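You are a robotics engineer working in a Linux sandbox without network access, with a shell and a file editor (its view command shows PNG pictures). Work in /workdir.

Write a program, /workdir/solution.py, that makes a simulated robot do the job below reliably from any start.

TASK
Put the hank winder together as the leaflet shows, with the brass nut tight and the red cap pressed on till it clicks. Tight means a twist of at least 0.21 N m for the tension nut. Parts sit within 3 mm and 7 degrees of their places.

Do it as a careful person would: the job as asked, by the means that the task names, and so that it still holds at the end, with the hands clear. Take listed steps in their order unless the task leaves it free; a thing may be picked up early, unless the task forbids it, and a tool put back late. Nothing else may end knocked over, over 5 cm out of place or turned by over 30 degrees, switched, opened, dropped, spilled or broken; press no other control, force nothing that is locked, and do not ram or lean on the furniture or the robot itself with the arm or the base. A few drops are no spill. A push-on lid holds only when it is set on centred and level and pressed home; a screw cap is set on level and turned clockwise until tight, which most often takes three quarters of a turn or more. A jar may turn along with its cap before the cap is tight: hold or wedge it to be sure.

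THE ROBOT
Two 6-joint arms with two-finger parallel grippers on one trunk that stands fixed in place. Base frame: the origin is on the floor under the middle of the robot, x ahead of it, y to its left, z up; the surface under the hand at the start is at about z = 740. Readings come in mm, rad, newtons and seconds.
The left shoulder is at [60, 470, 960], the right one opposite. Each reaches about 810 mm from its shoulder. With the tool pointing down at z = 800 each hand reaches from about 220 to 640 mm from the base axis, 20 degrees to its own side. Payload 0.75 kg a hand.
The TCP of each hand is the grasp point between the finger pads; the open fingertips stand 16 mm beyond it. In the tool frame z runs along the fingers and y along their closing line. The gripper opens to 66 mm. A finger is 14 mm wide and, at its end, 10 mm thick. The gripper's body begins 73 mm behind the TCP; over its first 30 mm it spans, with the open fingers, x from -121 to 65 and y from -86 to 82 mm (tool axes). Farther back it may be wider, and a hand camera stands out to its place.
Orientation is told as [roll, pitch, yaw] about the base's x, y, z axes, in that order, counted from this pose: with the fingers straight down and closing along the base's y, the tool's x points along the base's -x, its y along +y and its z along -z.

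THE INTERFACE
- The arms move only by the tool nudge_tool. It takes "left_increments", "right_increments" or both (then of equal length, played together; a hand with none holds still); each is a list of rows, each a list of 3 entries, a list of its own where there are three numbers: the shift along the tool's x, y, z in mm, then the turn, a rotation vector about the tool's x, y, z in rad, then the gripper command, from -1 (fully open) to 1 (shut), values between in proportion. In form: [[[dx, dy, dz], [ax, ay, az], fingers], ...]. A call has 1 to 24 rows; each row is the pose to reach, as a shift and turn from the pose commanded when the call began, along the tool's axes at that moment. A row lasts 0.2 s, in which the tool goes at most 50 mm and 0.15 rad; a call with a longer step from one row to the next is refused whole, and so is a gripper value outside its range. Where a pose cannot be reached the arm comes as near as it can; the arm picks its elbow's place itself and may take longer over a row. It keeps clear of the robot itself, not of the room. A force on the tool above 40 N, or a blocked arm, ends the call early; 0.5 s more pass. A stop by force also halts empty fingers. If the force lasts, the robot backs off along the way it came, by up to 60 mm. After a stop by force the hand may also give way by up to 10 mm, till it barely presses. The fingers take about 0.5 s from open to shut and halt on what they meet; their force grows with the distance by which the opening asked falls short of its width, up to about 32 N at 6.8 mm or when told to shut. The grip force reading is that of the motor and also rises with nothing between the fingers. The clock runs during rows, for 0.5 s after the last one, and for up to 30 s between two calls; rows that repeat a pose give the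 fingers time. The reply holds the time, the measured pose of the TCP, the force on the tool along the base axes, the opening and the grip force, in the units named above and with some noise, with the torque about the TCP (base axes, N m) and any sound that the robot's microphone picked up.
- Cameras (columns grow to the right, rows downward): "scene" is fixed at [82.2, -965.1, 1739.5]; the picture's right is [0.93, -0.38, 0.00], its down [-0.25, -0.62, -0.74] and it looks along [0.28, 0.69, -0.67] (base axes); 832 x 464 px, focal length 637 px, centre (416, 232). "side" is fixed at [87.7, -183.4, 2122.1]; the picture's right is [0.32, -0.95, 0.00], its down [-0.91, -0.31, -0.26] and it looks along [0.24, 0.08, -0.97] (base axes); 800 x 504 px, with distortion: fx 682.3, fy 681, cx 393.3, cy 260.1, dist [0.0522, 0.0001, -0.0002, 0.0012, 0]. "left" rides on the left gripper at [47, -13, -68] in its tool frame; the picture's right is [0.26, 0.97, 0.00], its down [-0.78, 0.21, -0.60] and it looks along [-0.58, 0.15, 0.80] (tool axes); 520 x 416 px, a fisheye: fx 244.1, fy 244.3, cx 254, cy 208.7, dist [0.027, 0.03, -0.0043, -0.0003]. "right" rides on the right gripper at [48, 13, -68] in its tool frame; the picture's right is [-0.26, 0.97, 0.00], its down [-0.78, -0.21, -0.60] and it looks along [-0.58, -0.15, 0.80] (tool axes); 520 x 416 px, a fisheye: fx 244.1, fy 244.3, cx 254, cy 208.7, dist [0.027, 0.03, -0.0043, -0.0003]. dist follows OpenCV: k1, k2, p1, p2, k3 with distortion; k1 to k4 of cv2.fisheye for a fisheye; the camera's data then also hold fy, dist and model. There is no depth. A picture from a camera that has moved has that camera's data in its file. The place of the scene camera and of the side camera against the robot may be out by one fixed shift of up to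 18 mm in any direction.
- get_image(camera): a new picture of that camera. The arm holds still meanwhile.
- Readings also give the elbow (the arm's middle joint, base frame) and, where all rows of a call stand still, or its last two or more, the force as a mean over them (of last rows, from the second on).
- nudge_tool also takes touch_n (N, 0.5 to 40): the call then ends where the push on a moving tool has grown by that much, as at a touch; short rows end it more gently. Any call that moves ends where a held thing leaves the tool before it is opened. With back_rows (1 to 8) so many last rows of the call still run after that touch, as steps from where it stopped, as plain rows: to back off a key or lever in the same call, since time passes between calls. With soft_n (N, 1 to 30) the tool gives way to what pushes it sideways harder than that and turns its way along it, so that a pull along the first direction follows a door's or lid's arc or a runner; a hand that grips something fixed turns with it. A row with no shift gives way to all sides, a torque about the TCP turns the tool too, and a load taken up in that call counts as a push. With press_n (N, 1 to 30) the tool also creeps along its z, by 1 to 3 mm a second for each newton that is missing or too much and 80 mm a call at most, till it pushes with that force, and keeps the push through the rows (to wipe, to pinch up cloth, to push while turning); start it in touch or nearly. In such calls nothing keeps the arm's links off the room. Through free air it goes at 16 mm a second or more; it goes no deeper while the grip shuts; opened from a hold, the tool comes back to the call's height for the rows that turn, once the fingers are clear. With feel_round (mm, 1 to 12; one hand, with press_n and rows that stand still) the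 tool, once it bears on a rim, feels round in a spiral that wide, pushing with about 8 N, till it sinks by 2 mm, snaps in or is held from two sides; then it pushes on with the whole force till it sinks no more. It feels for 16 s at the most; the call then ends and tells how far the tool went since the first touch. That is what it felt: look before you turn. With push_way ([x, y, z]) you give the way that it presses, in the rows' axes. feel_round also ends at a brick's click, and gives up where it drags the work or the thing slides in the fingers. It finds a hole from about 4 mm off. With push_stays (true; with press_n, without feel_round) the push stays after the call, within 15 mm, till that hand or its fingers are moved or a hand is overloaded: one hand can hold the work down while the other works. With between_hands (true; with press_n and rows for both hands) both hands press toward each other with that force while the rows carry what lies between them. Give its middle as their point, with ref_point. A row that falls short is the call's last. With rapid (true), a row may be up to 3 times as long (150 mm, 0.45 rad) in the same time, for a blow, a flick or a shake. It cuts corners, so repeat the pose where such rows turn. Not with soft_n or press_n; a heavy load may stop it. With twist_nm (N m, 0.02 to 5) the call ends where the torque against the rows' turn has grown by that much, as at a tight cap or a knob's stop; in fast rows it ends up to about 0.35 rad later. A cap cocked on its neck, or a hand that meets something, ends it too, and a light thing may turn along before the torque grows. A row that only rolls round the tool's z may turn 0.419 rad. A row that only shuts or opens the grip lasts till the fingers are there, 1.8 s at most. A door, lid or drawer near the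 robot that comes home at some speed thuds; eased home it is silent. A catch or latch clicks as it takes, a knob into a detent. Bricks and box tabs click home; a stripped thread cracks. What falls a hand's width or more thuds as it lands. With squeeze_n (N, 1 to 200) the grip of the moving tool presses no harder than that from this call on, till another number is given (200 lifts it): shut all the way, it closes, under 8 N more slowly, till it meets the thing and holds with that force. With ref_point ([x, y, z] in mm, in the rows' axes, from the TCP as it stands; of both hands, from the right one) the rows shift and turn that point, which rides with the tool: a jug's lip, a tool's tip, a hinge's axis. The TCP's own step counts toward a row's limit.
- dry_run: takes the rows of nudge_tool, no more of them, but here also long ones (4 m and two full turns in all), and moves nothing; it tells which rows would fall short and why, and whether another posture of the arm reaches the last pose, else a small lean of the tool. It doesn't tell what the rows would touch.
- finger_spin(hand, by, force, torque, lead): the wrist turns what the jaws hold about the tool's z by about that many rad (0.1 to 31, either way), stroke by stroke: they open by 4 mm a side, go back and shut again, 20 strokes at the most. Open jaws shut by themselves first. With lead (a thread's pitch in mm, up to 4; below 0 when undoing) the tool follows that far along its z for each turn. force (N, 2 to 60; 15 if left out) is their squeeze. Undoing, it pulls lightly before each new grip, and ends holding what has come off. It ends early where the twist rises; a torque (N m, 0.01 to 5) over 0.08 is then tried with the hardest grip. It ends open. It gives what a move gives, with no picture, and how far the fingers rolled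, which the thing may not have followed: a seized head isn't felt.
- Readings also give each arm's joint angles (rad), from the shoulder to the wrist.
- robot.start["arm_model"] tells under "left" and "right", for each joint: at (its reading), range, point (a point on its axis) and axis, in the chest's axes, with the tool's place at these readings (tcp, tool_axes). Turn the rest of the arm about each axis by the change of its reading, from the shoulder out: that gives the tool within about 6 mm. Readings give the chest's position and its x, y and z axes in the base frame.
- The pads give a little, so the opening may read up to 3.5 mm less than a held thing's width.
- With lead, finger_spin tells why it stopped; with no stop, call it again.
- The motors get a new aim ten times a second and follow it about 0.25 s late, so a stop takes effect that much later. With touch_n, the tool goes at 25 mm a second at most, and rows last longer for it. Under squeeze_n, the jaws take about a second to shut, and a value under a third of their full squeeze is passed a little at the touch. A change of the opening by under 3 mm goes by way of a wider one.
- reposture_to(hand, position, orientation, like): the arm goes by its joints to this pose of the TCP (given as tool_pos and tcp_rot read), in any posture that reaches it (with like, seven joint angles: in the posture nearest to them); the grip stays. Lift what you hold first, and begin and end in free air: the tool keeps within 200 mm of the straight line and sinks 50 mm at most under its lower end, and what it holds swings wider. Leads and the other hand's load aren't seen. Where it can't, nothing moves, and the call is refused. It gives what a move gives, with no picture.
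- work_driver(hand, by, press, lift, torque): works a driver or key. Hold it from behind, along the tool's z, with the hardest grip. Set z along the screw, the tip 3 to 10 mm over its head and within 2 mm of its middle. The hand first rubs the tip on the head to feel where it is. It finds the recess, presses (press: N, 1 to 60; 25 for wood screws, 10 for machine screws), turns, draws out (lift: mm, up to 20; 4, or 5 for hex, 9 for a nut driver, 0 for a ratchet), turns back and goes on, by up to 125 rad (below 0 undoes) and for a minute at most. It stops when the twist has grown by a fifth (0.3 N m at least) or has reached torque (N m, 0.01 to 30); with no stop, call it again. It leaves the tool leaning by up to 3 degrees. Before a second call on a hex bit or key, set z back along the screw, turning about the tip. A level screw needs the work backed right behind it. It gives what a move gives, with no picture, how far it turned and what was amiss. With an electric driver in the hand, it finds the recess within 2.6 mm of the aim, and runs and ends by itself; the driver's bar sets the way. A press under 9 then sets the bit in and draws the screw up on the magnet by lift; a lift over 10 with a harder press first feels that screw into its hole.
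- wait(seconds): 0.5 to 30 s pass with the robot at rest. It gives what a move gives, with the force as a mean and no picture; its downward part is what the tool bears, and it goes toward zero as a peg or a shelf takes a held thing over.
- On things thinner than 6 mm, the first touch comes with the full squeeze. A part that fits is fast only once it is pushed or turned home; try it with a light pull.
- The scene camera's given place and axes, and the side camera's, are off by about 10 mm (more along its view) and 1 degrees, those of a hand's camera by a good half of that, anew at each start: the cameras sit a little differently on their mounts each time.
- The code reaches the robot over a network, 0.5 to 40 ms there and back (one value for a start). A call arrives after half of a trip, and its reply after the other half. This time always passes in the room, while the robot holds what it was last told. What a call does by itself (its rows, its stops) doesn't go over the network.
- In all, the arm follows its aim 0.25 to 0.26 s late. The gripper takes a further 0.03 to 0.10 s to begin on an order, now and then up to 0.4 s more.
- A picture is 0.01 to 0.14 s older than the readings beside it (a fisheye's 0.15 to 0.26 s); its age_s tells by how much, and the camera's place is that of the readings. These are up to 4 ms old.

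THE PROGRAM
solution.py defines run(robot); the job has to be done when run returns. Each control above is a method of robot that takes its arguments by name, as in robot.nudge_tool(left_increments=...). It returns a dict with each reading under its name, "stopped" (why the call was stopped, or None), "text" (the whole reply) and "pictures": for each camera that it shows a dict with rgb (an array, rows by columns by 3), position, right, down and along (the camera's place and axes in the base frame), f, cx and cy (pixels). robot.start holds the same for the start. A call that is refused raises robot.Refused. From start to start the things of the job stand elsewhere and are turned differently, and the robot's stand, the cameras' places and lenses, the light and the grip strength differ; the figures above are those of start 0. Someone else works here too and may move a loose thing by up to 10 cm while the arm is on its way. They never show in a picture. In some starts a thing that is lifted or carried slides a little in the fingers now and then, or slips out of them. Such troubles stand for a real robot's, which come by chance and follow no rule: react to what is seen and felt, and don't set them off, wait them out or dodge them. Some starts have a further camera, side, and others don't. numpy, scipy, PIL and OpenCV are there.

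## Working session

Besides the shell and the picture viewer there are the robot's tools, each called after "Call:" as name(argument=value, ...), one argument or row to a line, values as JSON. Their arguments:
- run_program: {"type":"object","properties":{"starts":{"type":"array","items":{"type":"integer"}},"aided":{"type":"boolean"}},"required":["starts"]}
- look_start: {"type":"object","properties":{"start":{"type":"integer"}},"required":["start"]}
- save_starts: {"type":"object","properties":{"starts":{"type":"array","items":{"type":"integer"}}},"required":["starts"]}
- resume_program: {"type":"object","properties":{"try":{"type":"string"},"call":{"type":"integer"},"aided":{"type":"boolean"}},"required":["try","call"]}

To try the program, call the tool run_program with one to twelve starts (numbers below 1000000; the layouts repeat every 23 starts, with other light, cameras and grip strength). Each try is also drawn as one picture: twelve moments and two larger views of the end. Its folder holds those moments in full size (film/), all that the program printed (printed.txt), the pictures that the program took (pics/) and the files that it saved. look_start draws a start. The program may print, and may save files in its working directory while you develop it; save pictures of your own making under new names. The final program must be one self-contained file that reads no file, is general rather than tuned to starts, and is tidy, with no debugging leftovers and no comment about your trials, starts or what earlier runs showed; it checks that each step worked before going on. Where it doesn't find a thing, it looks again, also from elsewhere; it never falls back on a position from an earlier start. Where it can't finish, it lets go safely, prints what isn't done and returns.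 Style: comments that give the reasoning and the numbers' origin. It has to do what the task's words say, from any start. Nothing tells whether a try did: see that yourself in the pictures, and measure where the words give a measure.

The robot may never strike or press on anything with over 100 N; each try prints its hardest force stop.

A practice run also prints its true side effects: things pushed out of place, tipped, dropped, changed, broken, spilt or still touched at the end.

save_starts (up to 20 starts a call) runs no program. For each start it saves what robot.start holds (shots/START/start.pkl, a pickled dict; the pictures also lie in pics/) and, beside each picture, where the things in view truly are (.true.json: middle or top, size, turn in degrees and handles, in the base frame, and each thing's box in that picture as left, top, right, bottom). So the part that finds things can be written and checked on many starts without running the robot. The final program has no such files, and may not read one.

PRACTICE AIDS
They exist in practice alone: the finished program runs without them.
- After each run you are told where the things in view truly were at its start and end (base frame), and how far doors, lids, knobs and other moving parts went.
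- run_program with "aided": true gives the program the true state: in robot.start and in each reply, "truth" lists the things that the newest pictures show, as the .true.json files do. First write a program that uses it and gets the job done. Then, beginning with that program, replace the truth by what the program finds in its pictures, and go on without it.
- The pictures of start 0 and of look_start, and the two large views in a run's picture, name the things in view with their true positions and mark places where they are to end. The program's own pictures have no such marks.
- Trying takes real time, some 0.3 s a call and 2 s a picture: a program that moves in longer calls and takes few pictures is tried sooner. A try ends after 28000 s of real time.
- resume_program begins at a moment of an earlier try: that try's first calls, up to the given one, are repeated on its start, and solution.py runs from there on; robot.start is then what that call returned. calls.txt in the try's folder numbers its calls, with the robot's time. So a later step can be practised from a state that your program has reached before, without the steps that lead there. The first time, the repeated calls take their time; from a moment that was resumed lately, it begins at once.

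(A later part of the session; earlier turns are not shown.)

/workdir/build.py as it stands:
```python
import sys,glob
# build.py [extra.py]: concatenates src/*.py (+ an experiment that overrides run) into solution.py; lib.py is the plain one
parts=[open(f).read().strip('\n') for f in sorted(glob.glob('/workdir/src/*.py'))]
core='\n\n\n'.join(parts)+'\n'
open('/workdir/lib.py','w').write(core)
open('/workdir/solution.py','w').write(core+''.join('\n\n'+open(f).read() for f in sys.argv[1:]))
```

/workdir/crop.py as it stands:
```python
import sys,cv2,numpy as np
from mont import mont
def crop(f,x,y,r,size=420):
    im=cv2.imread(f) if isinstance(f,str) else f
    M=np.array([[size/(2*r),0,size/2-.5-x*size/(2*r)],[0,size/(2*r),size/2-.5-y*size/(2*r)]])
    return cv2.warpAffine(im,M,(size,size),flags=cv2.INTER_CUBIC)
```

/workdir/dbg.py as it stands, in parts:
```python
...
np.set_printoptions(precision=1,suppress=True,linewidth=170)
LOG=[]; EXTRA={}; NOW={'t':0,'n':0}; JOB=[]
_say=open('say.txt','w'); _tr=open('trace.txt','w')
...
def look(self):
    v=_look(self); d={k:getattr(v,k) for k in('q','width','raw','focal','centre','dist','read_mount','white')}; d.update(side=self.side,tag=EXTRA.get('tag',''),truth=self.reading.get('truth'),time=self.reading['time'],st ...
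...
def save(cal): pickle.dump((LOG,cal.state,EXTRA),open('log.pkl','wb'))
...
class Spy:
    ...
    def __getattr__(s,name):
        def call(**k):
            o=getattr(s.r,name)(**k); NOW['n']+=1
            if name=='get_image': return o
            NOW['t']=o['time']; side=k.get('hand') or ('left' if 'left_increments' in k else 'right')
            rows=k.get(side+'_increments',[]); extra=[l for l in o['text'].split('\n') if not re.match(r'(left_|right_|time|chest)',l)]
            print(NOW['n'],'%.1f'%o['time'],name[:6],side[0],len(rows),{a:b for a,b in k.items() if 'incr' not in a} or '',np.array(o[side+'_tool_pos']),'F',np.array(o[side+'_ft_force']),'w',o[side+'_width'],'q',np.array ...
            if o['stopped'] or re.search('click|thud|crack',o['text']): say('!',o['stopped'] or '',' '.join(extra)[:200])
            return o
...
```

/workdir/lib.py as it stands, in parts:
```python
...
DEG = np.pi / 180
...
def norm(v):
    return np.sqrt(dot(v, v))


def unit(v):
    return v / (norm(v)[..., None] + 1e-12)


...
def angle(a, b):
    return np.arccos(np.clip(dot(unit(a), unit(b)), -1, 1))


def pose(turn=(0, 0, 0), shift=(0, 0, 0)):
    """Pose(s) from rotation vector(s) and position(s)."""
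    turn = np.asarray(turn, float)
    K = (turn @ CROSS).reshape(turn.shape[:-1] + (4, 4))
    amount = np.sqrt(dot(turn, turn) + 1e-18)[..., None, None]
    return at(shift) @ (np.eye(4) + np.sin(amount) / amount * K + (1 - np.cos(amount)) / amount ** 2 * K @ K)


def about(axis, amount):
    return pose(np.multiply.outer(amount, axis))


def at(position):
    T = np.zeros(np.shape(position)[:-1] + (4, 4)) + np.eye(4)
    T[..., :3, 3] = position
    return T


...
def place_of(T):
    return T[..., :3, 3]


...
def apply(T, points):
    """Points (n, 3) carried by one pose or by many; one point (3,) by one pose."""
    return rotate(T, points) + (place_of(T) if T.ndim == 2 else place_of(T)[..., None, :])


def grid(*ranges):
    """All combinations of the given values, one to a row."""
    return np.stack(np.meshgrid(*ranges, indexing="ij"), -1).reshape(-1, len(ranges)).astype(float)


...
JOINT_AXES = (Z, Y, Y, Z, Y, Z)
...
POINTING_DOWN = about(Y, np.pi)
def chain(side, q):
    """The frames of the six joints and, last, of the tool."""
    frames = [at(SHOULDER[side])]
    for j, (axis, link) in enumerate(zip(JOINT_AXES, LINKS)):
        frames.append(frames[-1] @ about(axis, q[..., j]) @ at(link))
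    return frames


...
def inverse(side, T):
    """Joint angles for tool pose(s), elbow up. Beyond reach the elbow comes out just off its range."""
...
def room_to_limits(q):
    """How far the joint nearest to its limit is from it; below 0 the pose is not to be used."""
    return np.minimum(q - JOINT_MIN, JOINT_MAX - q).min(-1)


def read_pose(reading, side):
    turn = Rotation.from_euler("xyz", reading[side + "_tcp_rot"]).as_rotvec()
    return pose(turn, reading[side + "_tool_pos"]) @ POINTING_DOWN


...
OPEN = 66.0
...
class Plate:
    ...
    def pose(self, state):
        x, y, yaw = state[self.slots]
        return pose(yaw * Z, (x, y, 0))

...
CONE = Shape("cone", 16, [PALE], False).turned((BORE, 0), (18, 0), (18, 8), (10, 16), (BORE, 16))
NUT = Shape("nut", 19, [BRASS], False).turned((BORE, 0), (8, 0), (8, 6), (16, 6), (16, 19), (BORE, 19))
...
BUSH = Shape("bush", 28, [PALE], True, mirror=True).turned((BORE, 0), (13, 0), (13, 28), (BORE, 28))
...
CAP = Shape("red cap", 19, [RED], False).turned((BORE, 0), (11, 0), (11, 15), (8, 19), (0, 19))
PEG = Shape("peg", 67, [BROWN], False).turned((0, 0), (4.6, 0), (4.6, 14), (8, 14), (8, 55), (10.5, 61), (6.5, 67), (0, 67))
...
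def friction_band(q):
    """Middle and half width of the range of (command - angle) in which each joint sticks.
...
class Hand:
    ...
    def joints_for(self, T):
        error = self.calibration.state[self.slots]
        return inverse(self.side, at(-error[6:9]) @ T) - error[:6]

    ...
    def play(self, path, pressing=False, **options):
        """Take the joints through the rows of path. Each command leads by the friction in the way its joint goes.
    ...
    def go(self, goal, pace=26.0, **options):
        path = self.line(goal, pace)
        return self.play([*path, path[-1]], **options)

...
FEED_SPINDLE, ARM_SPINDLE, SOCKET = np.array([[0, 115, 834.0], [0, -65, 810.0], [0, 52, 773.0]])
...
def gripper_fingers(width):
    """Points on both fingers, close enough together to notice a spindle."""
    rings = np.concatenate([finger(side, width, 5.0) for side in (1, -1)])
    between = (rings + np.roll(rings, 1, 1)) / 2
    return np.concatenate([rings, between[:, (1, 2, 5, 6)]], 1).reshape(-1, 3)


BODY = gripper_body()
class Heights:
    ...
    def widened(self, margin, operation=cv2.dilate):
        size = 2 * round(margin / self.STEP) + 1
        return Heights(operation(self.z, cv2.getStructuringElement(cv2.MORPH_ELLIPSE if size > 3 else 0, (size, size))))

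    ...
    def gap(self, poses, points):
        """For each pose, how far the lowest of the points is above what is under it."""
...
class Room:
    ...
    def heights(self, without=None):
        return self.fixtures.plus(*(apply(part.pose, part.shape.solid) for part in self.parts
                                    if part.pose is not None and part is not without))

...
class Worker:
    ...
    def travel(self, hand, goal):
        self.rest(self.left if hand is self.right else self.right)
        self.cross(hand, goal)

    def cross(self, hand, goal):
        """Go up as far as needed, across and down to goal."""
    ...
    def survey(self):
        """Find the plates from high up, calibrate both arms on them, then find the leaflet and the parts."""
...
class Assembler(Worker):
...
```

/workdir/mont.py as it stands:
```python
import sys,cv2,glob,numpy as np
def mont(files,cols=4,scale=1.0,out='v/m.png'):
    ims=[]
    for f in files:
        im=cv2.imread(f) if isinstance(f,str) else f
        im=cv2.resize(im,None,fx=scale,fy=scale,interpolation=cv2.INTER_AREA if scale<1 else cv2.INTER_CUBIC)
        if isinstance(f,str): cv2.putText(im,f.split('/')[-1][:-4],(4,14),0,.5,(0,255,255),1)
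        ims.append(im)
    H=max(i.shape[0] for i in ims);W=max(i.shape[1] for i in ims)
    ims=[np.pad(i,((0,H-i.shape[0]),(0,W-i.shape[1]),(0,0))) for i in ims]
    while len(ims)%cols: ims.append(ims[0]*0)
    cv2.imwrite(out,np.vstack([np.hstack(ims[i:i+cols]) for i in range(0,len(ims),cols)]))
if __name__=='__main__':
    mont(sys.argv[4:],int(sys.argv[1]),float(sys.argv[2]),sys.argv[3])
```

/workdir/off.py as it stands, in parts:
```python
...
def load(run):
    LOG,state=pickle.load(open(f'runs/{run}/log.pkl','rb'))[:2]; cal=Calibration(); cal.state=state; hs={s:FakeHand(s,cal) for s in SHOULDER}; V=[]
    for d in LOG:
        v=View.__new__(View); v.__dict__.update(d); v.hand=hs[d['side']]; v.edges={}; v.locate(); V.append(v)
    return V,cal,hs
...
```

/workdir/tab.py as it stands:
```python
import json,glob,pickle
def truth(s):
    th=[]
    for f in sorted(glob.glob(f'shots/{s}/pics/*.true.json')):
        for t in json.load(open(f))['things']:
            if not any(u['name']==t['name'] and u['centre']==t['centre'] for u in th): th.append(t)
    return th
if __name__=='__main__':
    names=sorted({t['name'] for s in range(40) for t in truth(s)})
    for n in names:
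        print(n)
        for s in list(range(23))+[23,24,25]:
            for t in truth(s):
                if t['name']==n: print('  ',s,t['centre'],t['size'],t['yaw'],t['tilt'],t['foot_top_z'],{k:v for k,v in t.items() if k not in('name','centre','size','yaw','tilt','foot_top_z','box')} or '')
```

```bash
cd /workdir; python - <<'E'
def sub(f,a,b,n=1):
    s=open(f).read(); assert a in s,(f,a); open(f,'w').write(s.replace(a,b,n))
sub('dbg.py',"            rows=k.get(","            CALLS.append((name,side,k,{a:b for a,b in o.items() if a not in('pictures','text','truth')},time.process_time()))\n            rows=k.get(")
sub('dbg.py',"LOG=[]; EXTRA={};","LOG=[]; CALLS=[]; EXTRA={'calls':CALLS};")
E
cat > exp4.py <<'E'
def run(robot):
    job=Assembler(Spy(robot)); job.survey(); room=job.room; h=job.right; rng=np.random.default_rng(0)
    try:
        targets=[(p.shape.name,p.middle) for p in room.parts if p.shape in(CONE,NUT,CAP,PEG,BUSH)]+[(n,apply(room.base,t)-8*Z) for n,t in(('feed',FEED_SPINDLE),('arm',ARM_SPINDLE),('socket',SOCKET))]
        H=room.heights().widened(8); pts=np.vstack([BODY,gripper_fingers(OPEN)])
        for name,c in targets:
            used=[]
            for leans in((-55,-50,-45,-40,-35),(-30,-20,-10)):
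                opts=[]
                for az,lean,back,up in grid(np.arange(0,360,20),leans,(0,15,30),(25,40,55)):
                    T=at(c+up*Z)@about(Z,az*DEG)@about(Y,lean*DEG)@POINTING_DOWN@at(-back*Z)
                    for hh in job.hands:
                        q=hh.joints_for(T); eye=apply(T,np.array([48.,0,-68]))
                        if room_to_limits(q)>.05 and H.gap(T[None],pts)[0]>8: opts.append((norm(eye-c)/100+2*unit(eye-c)[2]+(hh is job.left)*.3+sum(max(0,1-abs(np.angle(np.exp(1j*(az-u)*DEG)))) for u in used),az,hh,T))
                if opts:
                    _,az,hh,T=min(opts,key=lambda o:o[0]); used.append(az); job.travel(hh,T); EXTRA['tag']=name; job.look(hh)
        EXTRA['mark']=len(CALLS)
        for spot in(apply(room.base,FEED_SPINDLE),apply(room.base,ARM_SPINDLE)):
            T=at(spot+60*Z)@about(Z,.5)@POINTING_DOWN; job.travel(h,T)
            for k in range(30):
                G=at(rng.normal(0,(1,1,1))*(2 if k%3 else 6))@T
                if k%3: h.play([h.joints_for(G)]*2)
                else: h.go(G,4)
                if k%10==9: h.play([h.q]*6)
    finally: save(job.calibration)
E
python build.py dbg.py exp4.py
```

```text
(no output)
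```

Call:
run_program(
  starts=[10,18],
)

```text
start 10: the program ran to its end; ended at 551 s after 200 calls; force stops 0; side effects: none; picture: runs/014_start10/film.png
truly, at the start (base frame, mm): cork drag washer middle [368.0, 143.0, 755.0], turned -90.0 degrees; feed spool middle [554.0, 113.0, 768.0], turned 104.0 degrees; tension cone middle [504.0, 20.0, 757.0], turned -20.0 degrees; line guide middle [492.0, -92.0, 782.0], turned -91.0 degrees; arm bush middle [388.0, 65.0, 763.0], turned 154.0 degrees; winding arm middle [555.0, -139.0, 754.0], turned -83.0 degrees; hank peg middle [453.0, 42.0, 782.0], turned -35.0 degrees; hank peg middle [306.0, -32.0, 782.0], turned -142.0 degrees; tension nut middle [361.0, 7.0, 758.0], turned 141.0 degrees; spindle cap middle [565.0, 238.0, 749.0], turned -117.0 degrees; winder parts board middle [405.0, 35.0, 752.0], turned -91.0 degrees; winder base middle [410.0, -315.0, 787.0], turned -90.0 degrees
truly, at the end (base frame, mm): cork drag washer middle [368.0, 143.0, 755.0], turned -90.0 degrees; feed spool middle [554.0, 113.0, 768.0], turned 104.0 degrees; tension cone middle [450.0, -4.0, 757.0], turned -21.0 degrees; line guide middle [492.0, -92.0, 782.0], turned -91.0 degrees; arm bush middle [388.0, 65.0, 763.0], turned 154.0 degrees; winding arm middle [555.0, -139.0, 754.0], turned -83.0 degrees; hank peg middle [453.0, 42.0, 782.0], turned -35.0 degrees; hank peg middle [306.0, -32.0, 782.0], turned -142.0 degrees; tension nut middle [361.0, 7.0, 758.0], turned 141.0 degrees; spindle cap middle [565.0, 238.0, 749.0], turned -117.0 degrees; winder base middle [410.0, -315.0, 787.0], turned -90.0 degrees; blue beaded hook middle [412.0, -626.0, 756.0], turned -96.0 degrees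; yellow beaded hook middle [327.0, -608.0, 756.0], turned -82.0 degrees; red beaded hook middle [509.0, -612.0, 756.0], turned -76.0 degrees; yellow rig braid middle [340.0, -713.0, 750.0]; rig parts board middle [420.0, -725.0, 747.0], turned -90.0 degrees

start 18: the program ran to its end; ended at 604 s after 210 calls; force stops 0; side effects: none; picture: runs/014_start18/film.png
truly, at the start (base frame, mm): cork drag washer middle [395.0, 67.0, 755.0], turned -71.0 degrees; feed spool middle [337.0, 204.0, 769.0], turned 116.0 degrees; tension cone middle [378.0, -49.0, 757.0], turned 25.0 degrees; line guide middle [560.0, -30.0, 782.0], turned -90.0 degrees; arm bush middle [502.0, 29.0, 763.0], turned 80.0 degrees; winding arm middle [374.0, 288.0, 748.0], turned 1.0 degrees; hank peg middle [497.0, 67.0, 782.0], turned -2.0 degrees; hank peg middle [617.0, 206.0, 773.0], turned -16.0 degrees; tension nut middle [492.0, 250.0, 758.0], turned 99.0 degrees; spindle cap middle [602.0, 144.0, 758.0], turned 68.0 degrees; winder parts board middle [470.0, 95.0, 752.0], turned -90.0 degrees; winder base middle [460.0, -265.0, 787.0], turned -90.0 degrees
truly, at the end (base frame, mm): cork drag washer middle [395.0, 67.0, 755.0], turned -71.0 degrees; feed spool middle [337.0, 204.0, 769.0], turned 116.0 degrees; tension cone middle [378.0, -49.0, 757.0], turned 25.0 degrees; line guide middle [560.0, -30.0, 782.0], turned -90.0 degrees; arm bush middle [502.0, 29.0, 763.0], turned 80.0 degrees; winding arm middle [374.0, 288.0, 748.0], turned 1.0 degrees; hank peg middle [497.0, 67.0, 782.0], turned -2.0 degrees; hank peg middle [617.0, 206.0, 773.0], turned -16.0 degrees; tension nut middle [492.0, 250.0, 758.0], turned 99.0 degrees; spindle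 cap middle [602.0, 144.0, 758.0], turned 68.0 degrees; winder base middle [460.0, -265.0, 787.0], turned -90.0 degrees; blue beaded hook middle [463.0, -575.0, 756.0], turned -96.0 degrees; yellow beaded hook middle [377.0, -558.0, 756.0], turned -82.0 degrees; red beaded hook middle [559.0, -562.0, 756.0], turned -76.0 degrees; yellow rig braid middle [391.0, -663.0, 750.0]; rig parts board middle [470.0, -675.0, 747.0], turned -90.0 degrees
```

```bash
cd /workdir; cat > fr.py <<'E'
from off import *
def jac(side,q):
    F=chain(side,q); p=place_of(F[-1]); A=np.array([F[j][:3,:3]@JOINT_AXES[j] for j in range(6)])
    return np.hstack([np.cross(A,(p-np.array([place_of(F[j]) for j in range(6)]))/1000),A])
def data(run,side='right'):
    EX=pickle.load(open(f'runs/{run}/log.pkl','rb'))[2]; C=EX['calls']; out=[]; cmd=None
    for i,(name,s,k,o,cpu) in enumerate(C):
        T=read_pose(o,side); q=inverse(side,T)
        if cmd is None:
            st=pickle.load(open('shots/%s/start.pkl'%run.split('start')[1],'rb')); cmd=read_pose(st,side)
        if s==side:
            rows=k[side+'_increments']; r=rows[-1]; cmd=cmd@pose(r[1],r[0])
            if o['stopped']: cmd=T
            tau=jac(side,q)@np.r_[o[side+'_ft_force'],o[side+'_torque']]
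            out.append((i,o['time'],len(rows),q,inverse(side,cmd),tau))
    return out,EX
if __name__=='__main__':
  for run in('014_start10','014_start18'):
    D,EX=data(run); D=[d for d in D if d[0]>=EX['mark']]
    q,c,tau=(np.array([d[k] for d in D]) for k in(3,4,5)); lead=(c-q)/DEG
    for a,b in((1,34),(36,len(D))):
        print(run,'q',q[a])
        for j in range(6):
            p=np.polyfit(lead[a:b,j],tau[a:b,j],1); r=lead[a:b,j]-(tau[a:b,j]-p[1])/p[0]
            dq=np.diff(q[:,j],prepend=0)[a:b]/DEG; t=tau[a:b,j]; m=abs(dq)>.12
            print('  j',j,'kp %.0f mid %.2f res %.3f'%(-p[0]/DEG,-p[1]/p[0],r.std()),'up %.2f+-%.2f'%(t[m&(dq>0)].mean(),t[m&(dq>0)].std()),'down %.2f+-%.2f'%(t[m&(dq<0)].mean(),t[m&(dq<0)].std()),'lead up %.2f+-%.2f down %.2f+-%.2f'%(lead[a:b,j][m&(dq>0)].mean(),lead[a:b,j][m&(dq>0)].std(),lead[a:b,j][m&(dq<0)].mean(),lead[a:b,j][m&(dq<0)].std()),'model',np.array(friction_band(q[a]))[:,j]/DEG)
E
python fr.py 2>/dev/null
```

```text
014_start10 q [ 0.66  0.4   1.58 -0.02  1.19  0.12]
  j 0 kp 86 mid 0.08 res 0.186 up -0.33+-0.22 down 0.29+-0.26 lead up 0.23+-0.09 down 0.01+-0.08 model [0.   0.13]
  j 1 kp -7 mid -6.60 res 12.232 up 1.05+-1.18 down 0.25+-1.23 lead up 0.68+-0.11 down -1.56+-0.16 model [-0.48  0.88]
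  j 2 kp 524 mid -0.02 res 0.226 up -5.11+-0.86 down 4.83+-1.25 lead up 0.45+-0.20 down -0.48+-0.17 model [-0.35  0.42]
  j 3 kp 6 mid -0.70 res 1.688 up -0.10+-0.16 down -0.01+-0.11 lead up -0.33+-0.04 down -0.43+-0.08 model [0.  0.1]
  j 4 kp -350 mid -0.03 res 0.438 up 1.02+-2.74 down -2.10+-2.43 lead up 0.10+-0.20 down -0.24+-0.17 model [-0.15  0.1 ]
  j 5 kp 5 mid 0.32 res 0.460 up -0.00+-0.04 down 0.02+-0.05 lead up 0.40+-0.25 down 0.04+-0.22 model [0.   0.08]
014_start10 q [ 0.28  0.21  1.97 -0.01  0.98 -0.27]
  j 0 kp 75 mid 0.17 res 0.180 up -0.23+-0.15 down 0.30+-0.20 lead up 0.29+-0.09 down 0.03+-0.10 model [0.   0.13]
  j 1 kp 26 mid 0.70 res 3.249 up -0.13+-1.53 down 0.43+-0.99 lead up 0.63+-0.11 down -1.31+-0.08 model [-0.31  0.81]
  j 2 kp 444 mid -0.15 res 0.220 up -3.70+-1.59 down 4.76+-0.87 lead up 0.27+-0.16 down -0.71+-0.12 model [-0.35  0.42]
  j 3 kp 26 mid -0.93 res 0.426 up -0.00+-0.20 down 0.07+-0.15 lead up -0.92+-0.13 down -0.89+-0.14 model [0.  0.1]
  j 4 kp -170 mid 0.13 res 0.716 up 0.77+-2.43 down -0.59+-1.81 lead up 0.33+-0.13 down -0.11+-0.18 model [-0.15  0.1 ]
  j 5 kp 6 mid 0.55 res 0.504 up -0.03+-0.07 down -0.00+-0.05 lead up 0.82+-0.31 down 0.58+-0.22 model [0.   0.08]
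014_start18 q [0.66 0.62 1.21 0.03 1.31 0.17]
  j 0 kp 86 mid -0.01 res 0.191 up -0.32+-0.20 down 0.31+-0.33 lead up 0.20+-0.08 down -0.11+-0.05 model [0.   0.13]
  j 1 kp -34 mid -2.13 res 2.870 up 1.66+-1.45 down -0.58+-0.52 lead up 0.68+-0.11 down -1.89+-0.12 model [-0.63  0.93]
  j 2 kp 585 mid -0.15 res 0.264 up -5.52+-1.60 down 5.63+-1.38 lead up 0.27+-0.23 down -0.59+-0.21 model [-0.35  0.42]
  j 3 kp 13 mid -0.74 res 0.693 up -0.18+-0.10 down 0.01+-0.16 lead up -0.44+-0.08 down -0.49+-0.09 model [0.  0.1]
  j 4 kp -390 mid 0.02 res 0.481 up 2.02+-3.24 down -2.58+-3.09 lead up 0.22+-0.20 down -0.14+-0.26 model [-0.15  0.1 ]
  j 5 kp 8 mid 0.14 res 0.184 up -0.03+-0.03 down 0.02+-0.03 lead up 0.32+-0.15 down 0.01+-0.09 model [0.   0.08]
014_start18 q [ 0.35  0.37  1.72  0.02  1.05 -0.15]
  j 0 kp 76 mid 0.05 res 0.183 up -0.30+-0.21 down 0.23+-0.21 lead up 0.23+-0.10 down -0.10+-0.07 model [0.   0.13]
  j 1 kp 35 mid 0.48 res 2.737 up -0.08+-1.54 down 1.16+-1.63 lead up 0.62+-0.15 down -1.74+-0.16 model [-0.44  0.86]
  j 2 kp 461 mid -0.19 res 0.251 up -3.65+-2.12 down 4.60+-1.32 lead up 0.22+-0.23 down -0.69+-0.20 model [-0.35  0.42]
  j 3 kp -14 mid -0.99 res 0.705 up -0.04+-0.14 down 0.01+-0.18 lead up -0.92+-0.10 down -1.01+-0.12 model [0.  0.1]
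  j 4 kp -180 mid 0.23 res 0.728 up 1.00+-2.55 down -1.36+-1.71 lead up 0.39+-0.23 down -0.11+-0.22 model [-0.15  0.1 ]
  j 5 kp 6 mid 0.70 res 0.401 up -0.01+-0.02 down 0.03+-0.05 lead up 0.71+-0.18 down 0.39+-0.21 model [0.   0.08]
```

```bash
cd /workdir; ls; wc -l src/*.py
```

```text
__pycache__
build.py
calv.py
colstat.py
crop.py
dbg.py
dev.py
exp1.py
exp2.py
exp3.py
exp4.py
exp_common.py
fr.py
ident1.py
ident2.py
ident3.py
kin.py
lib.py
mont.py
off.py
pics
resume.py
runs
s.sh
shots
solution.py
src
start0
t.py
t2.py
t3.py
t4.py
t5.py
t6.py
t7.py
tab.py
v
vis.py
  173 src/a_geometry.py
  286 src/b_camera.py
  266 src/c_parts.py
  126 src/d_hand.py
  235 src/e_room.py
  214 src/f_plan.py
  138 src/g_worker.py
  229 src/h_task.py
 1667 total
```

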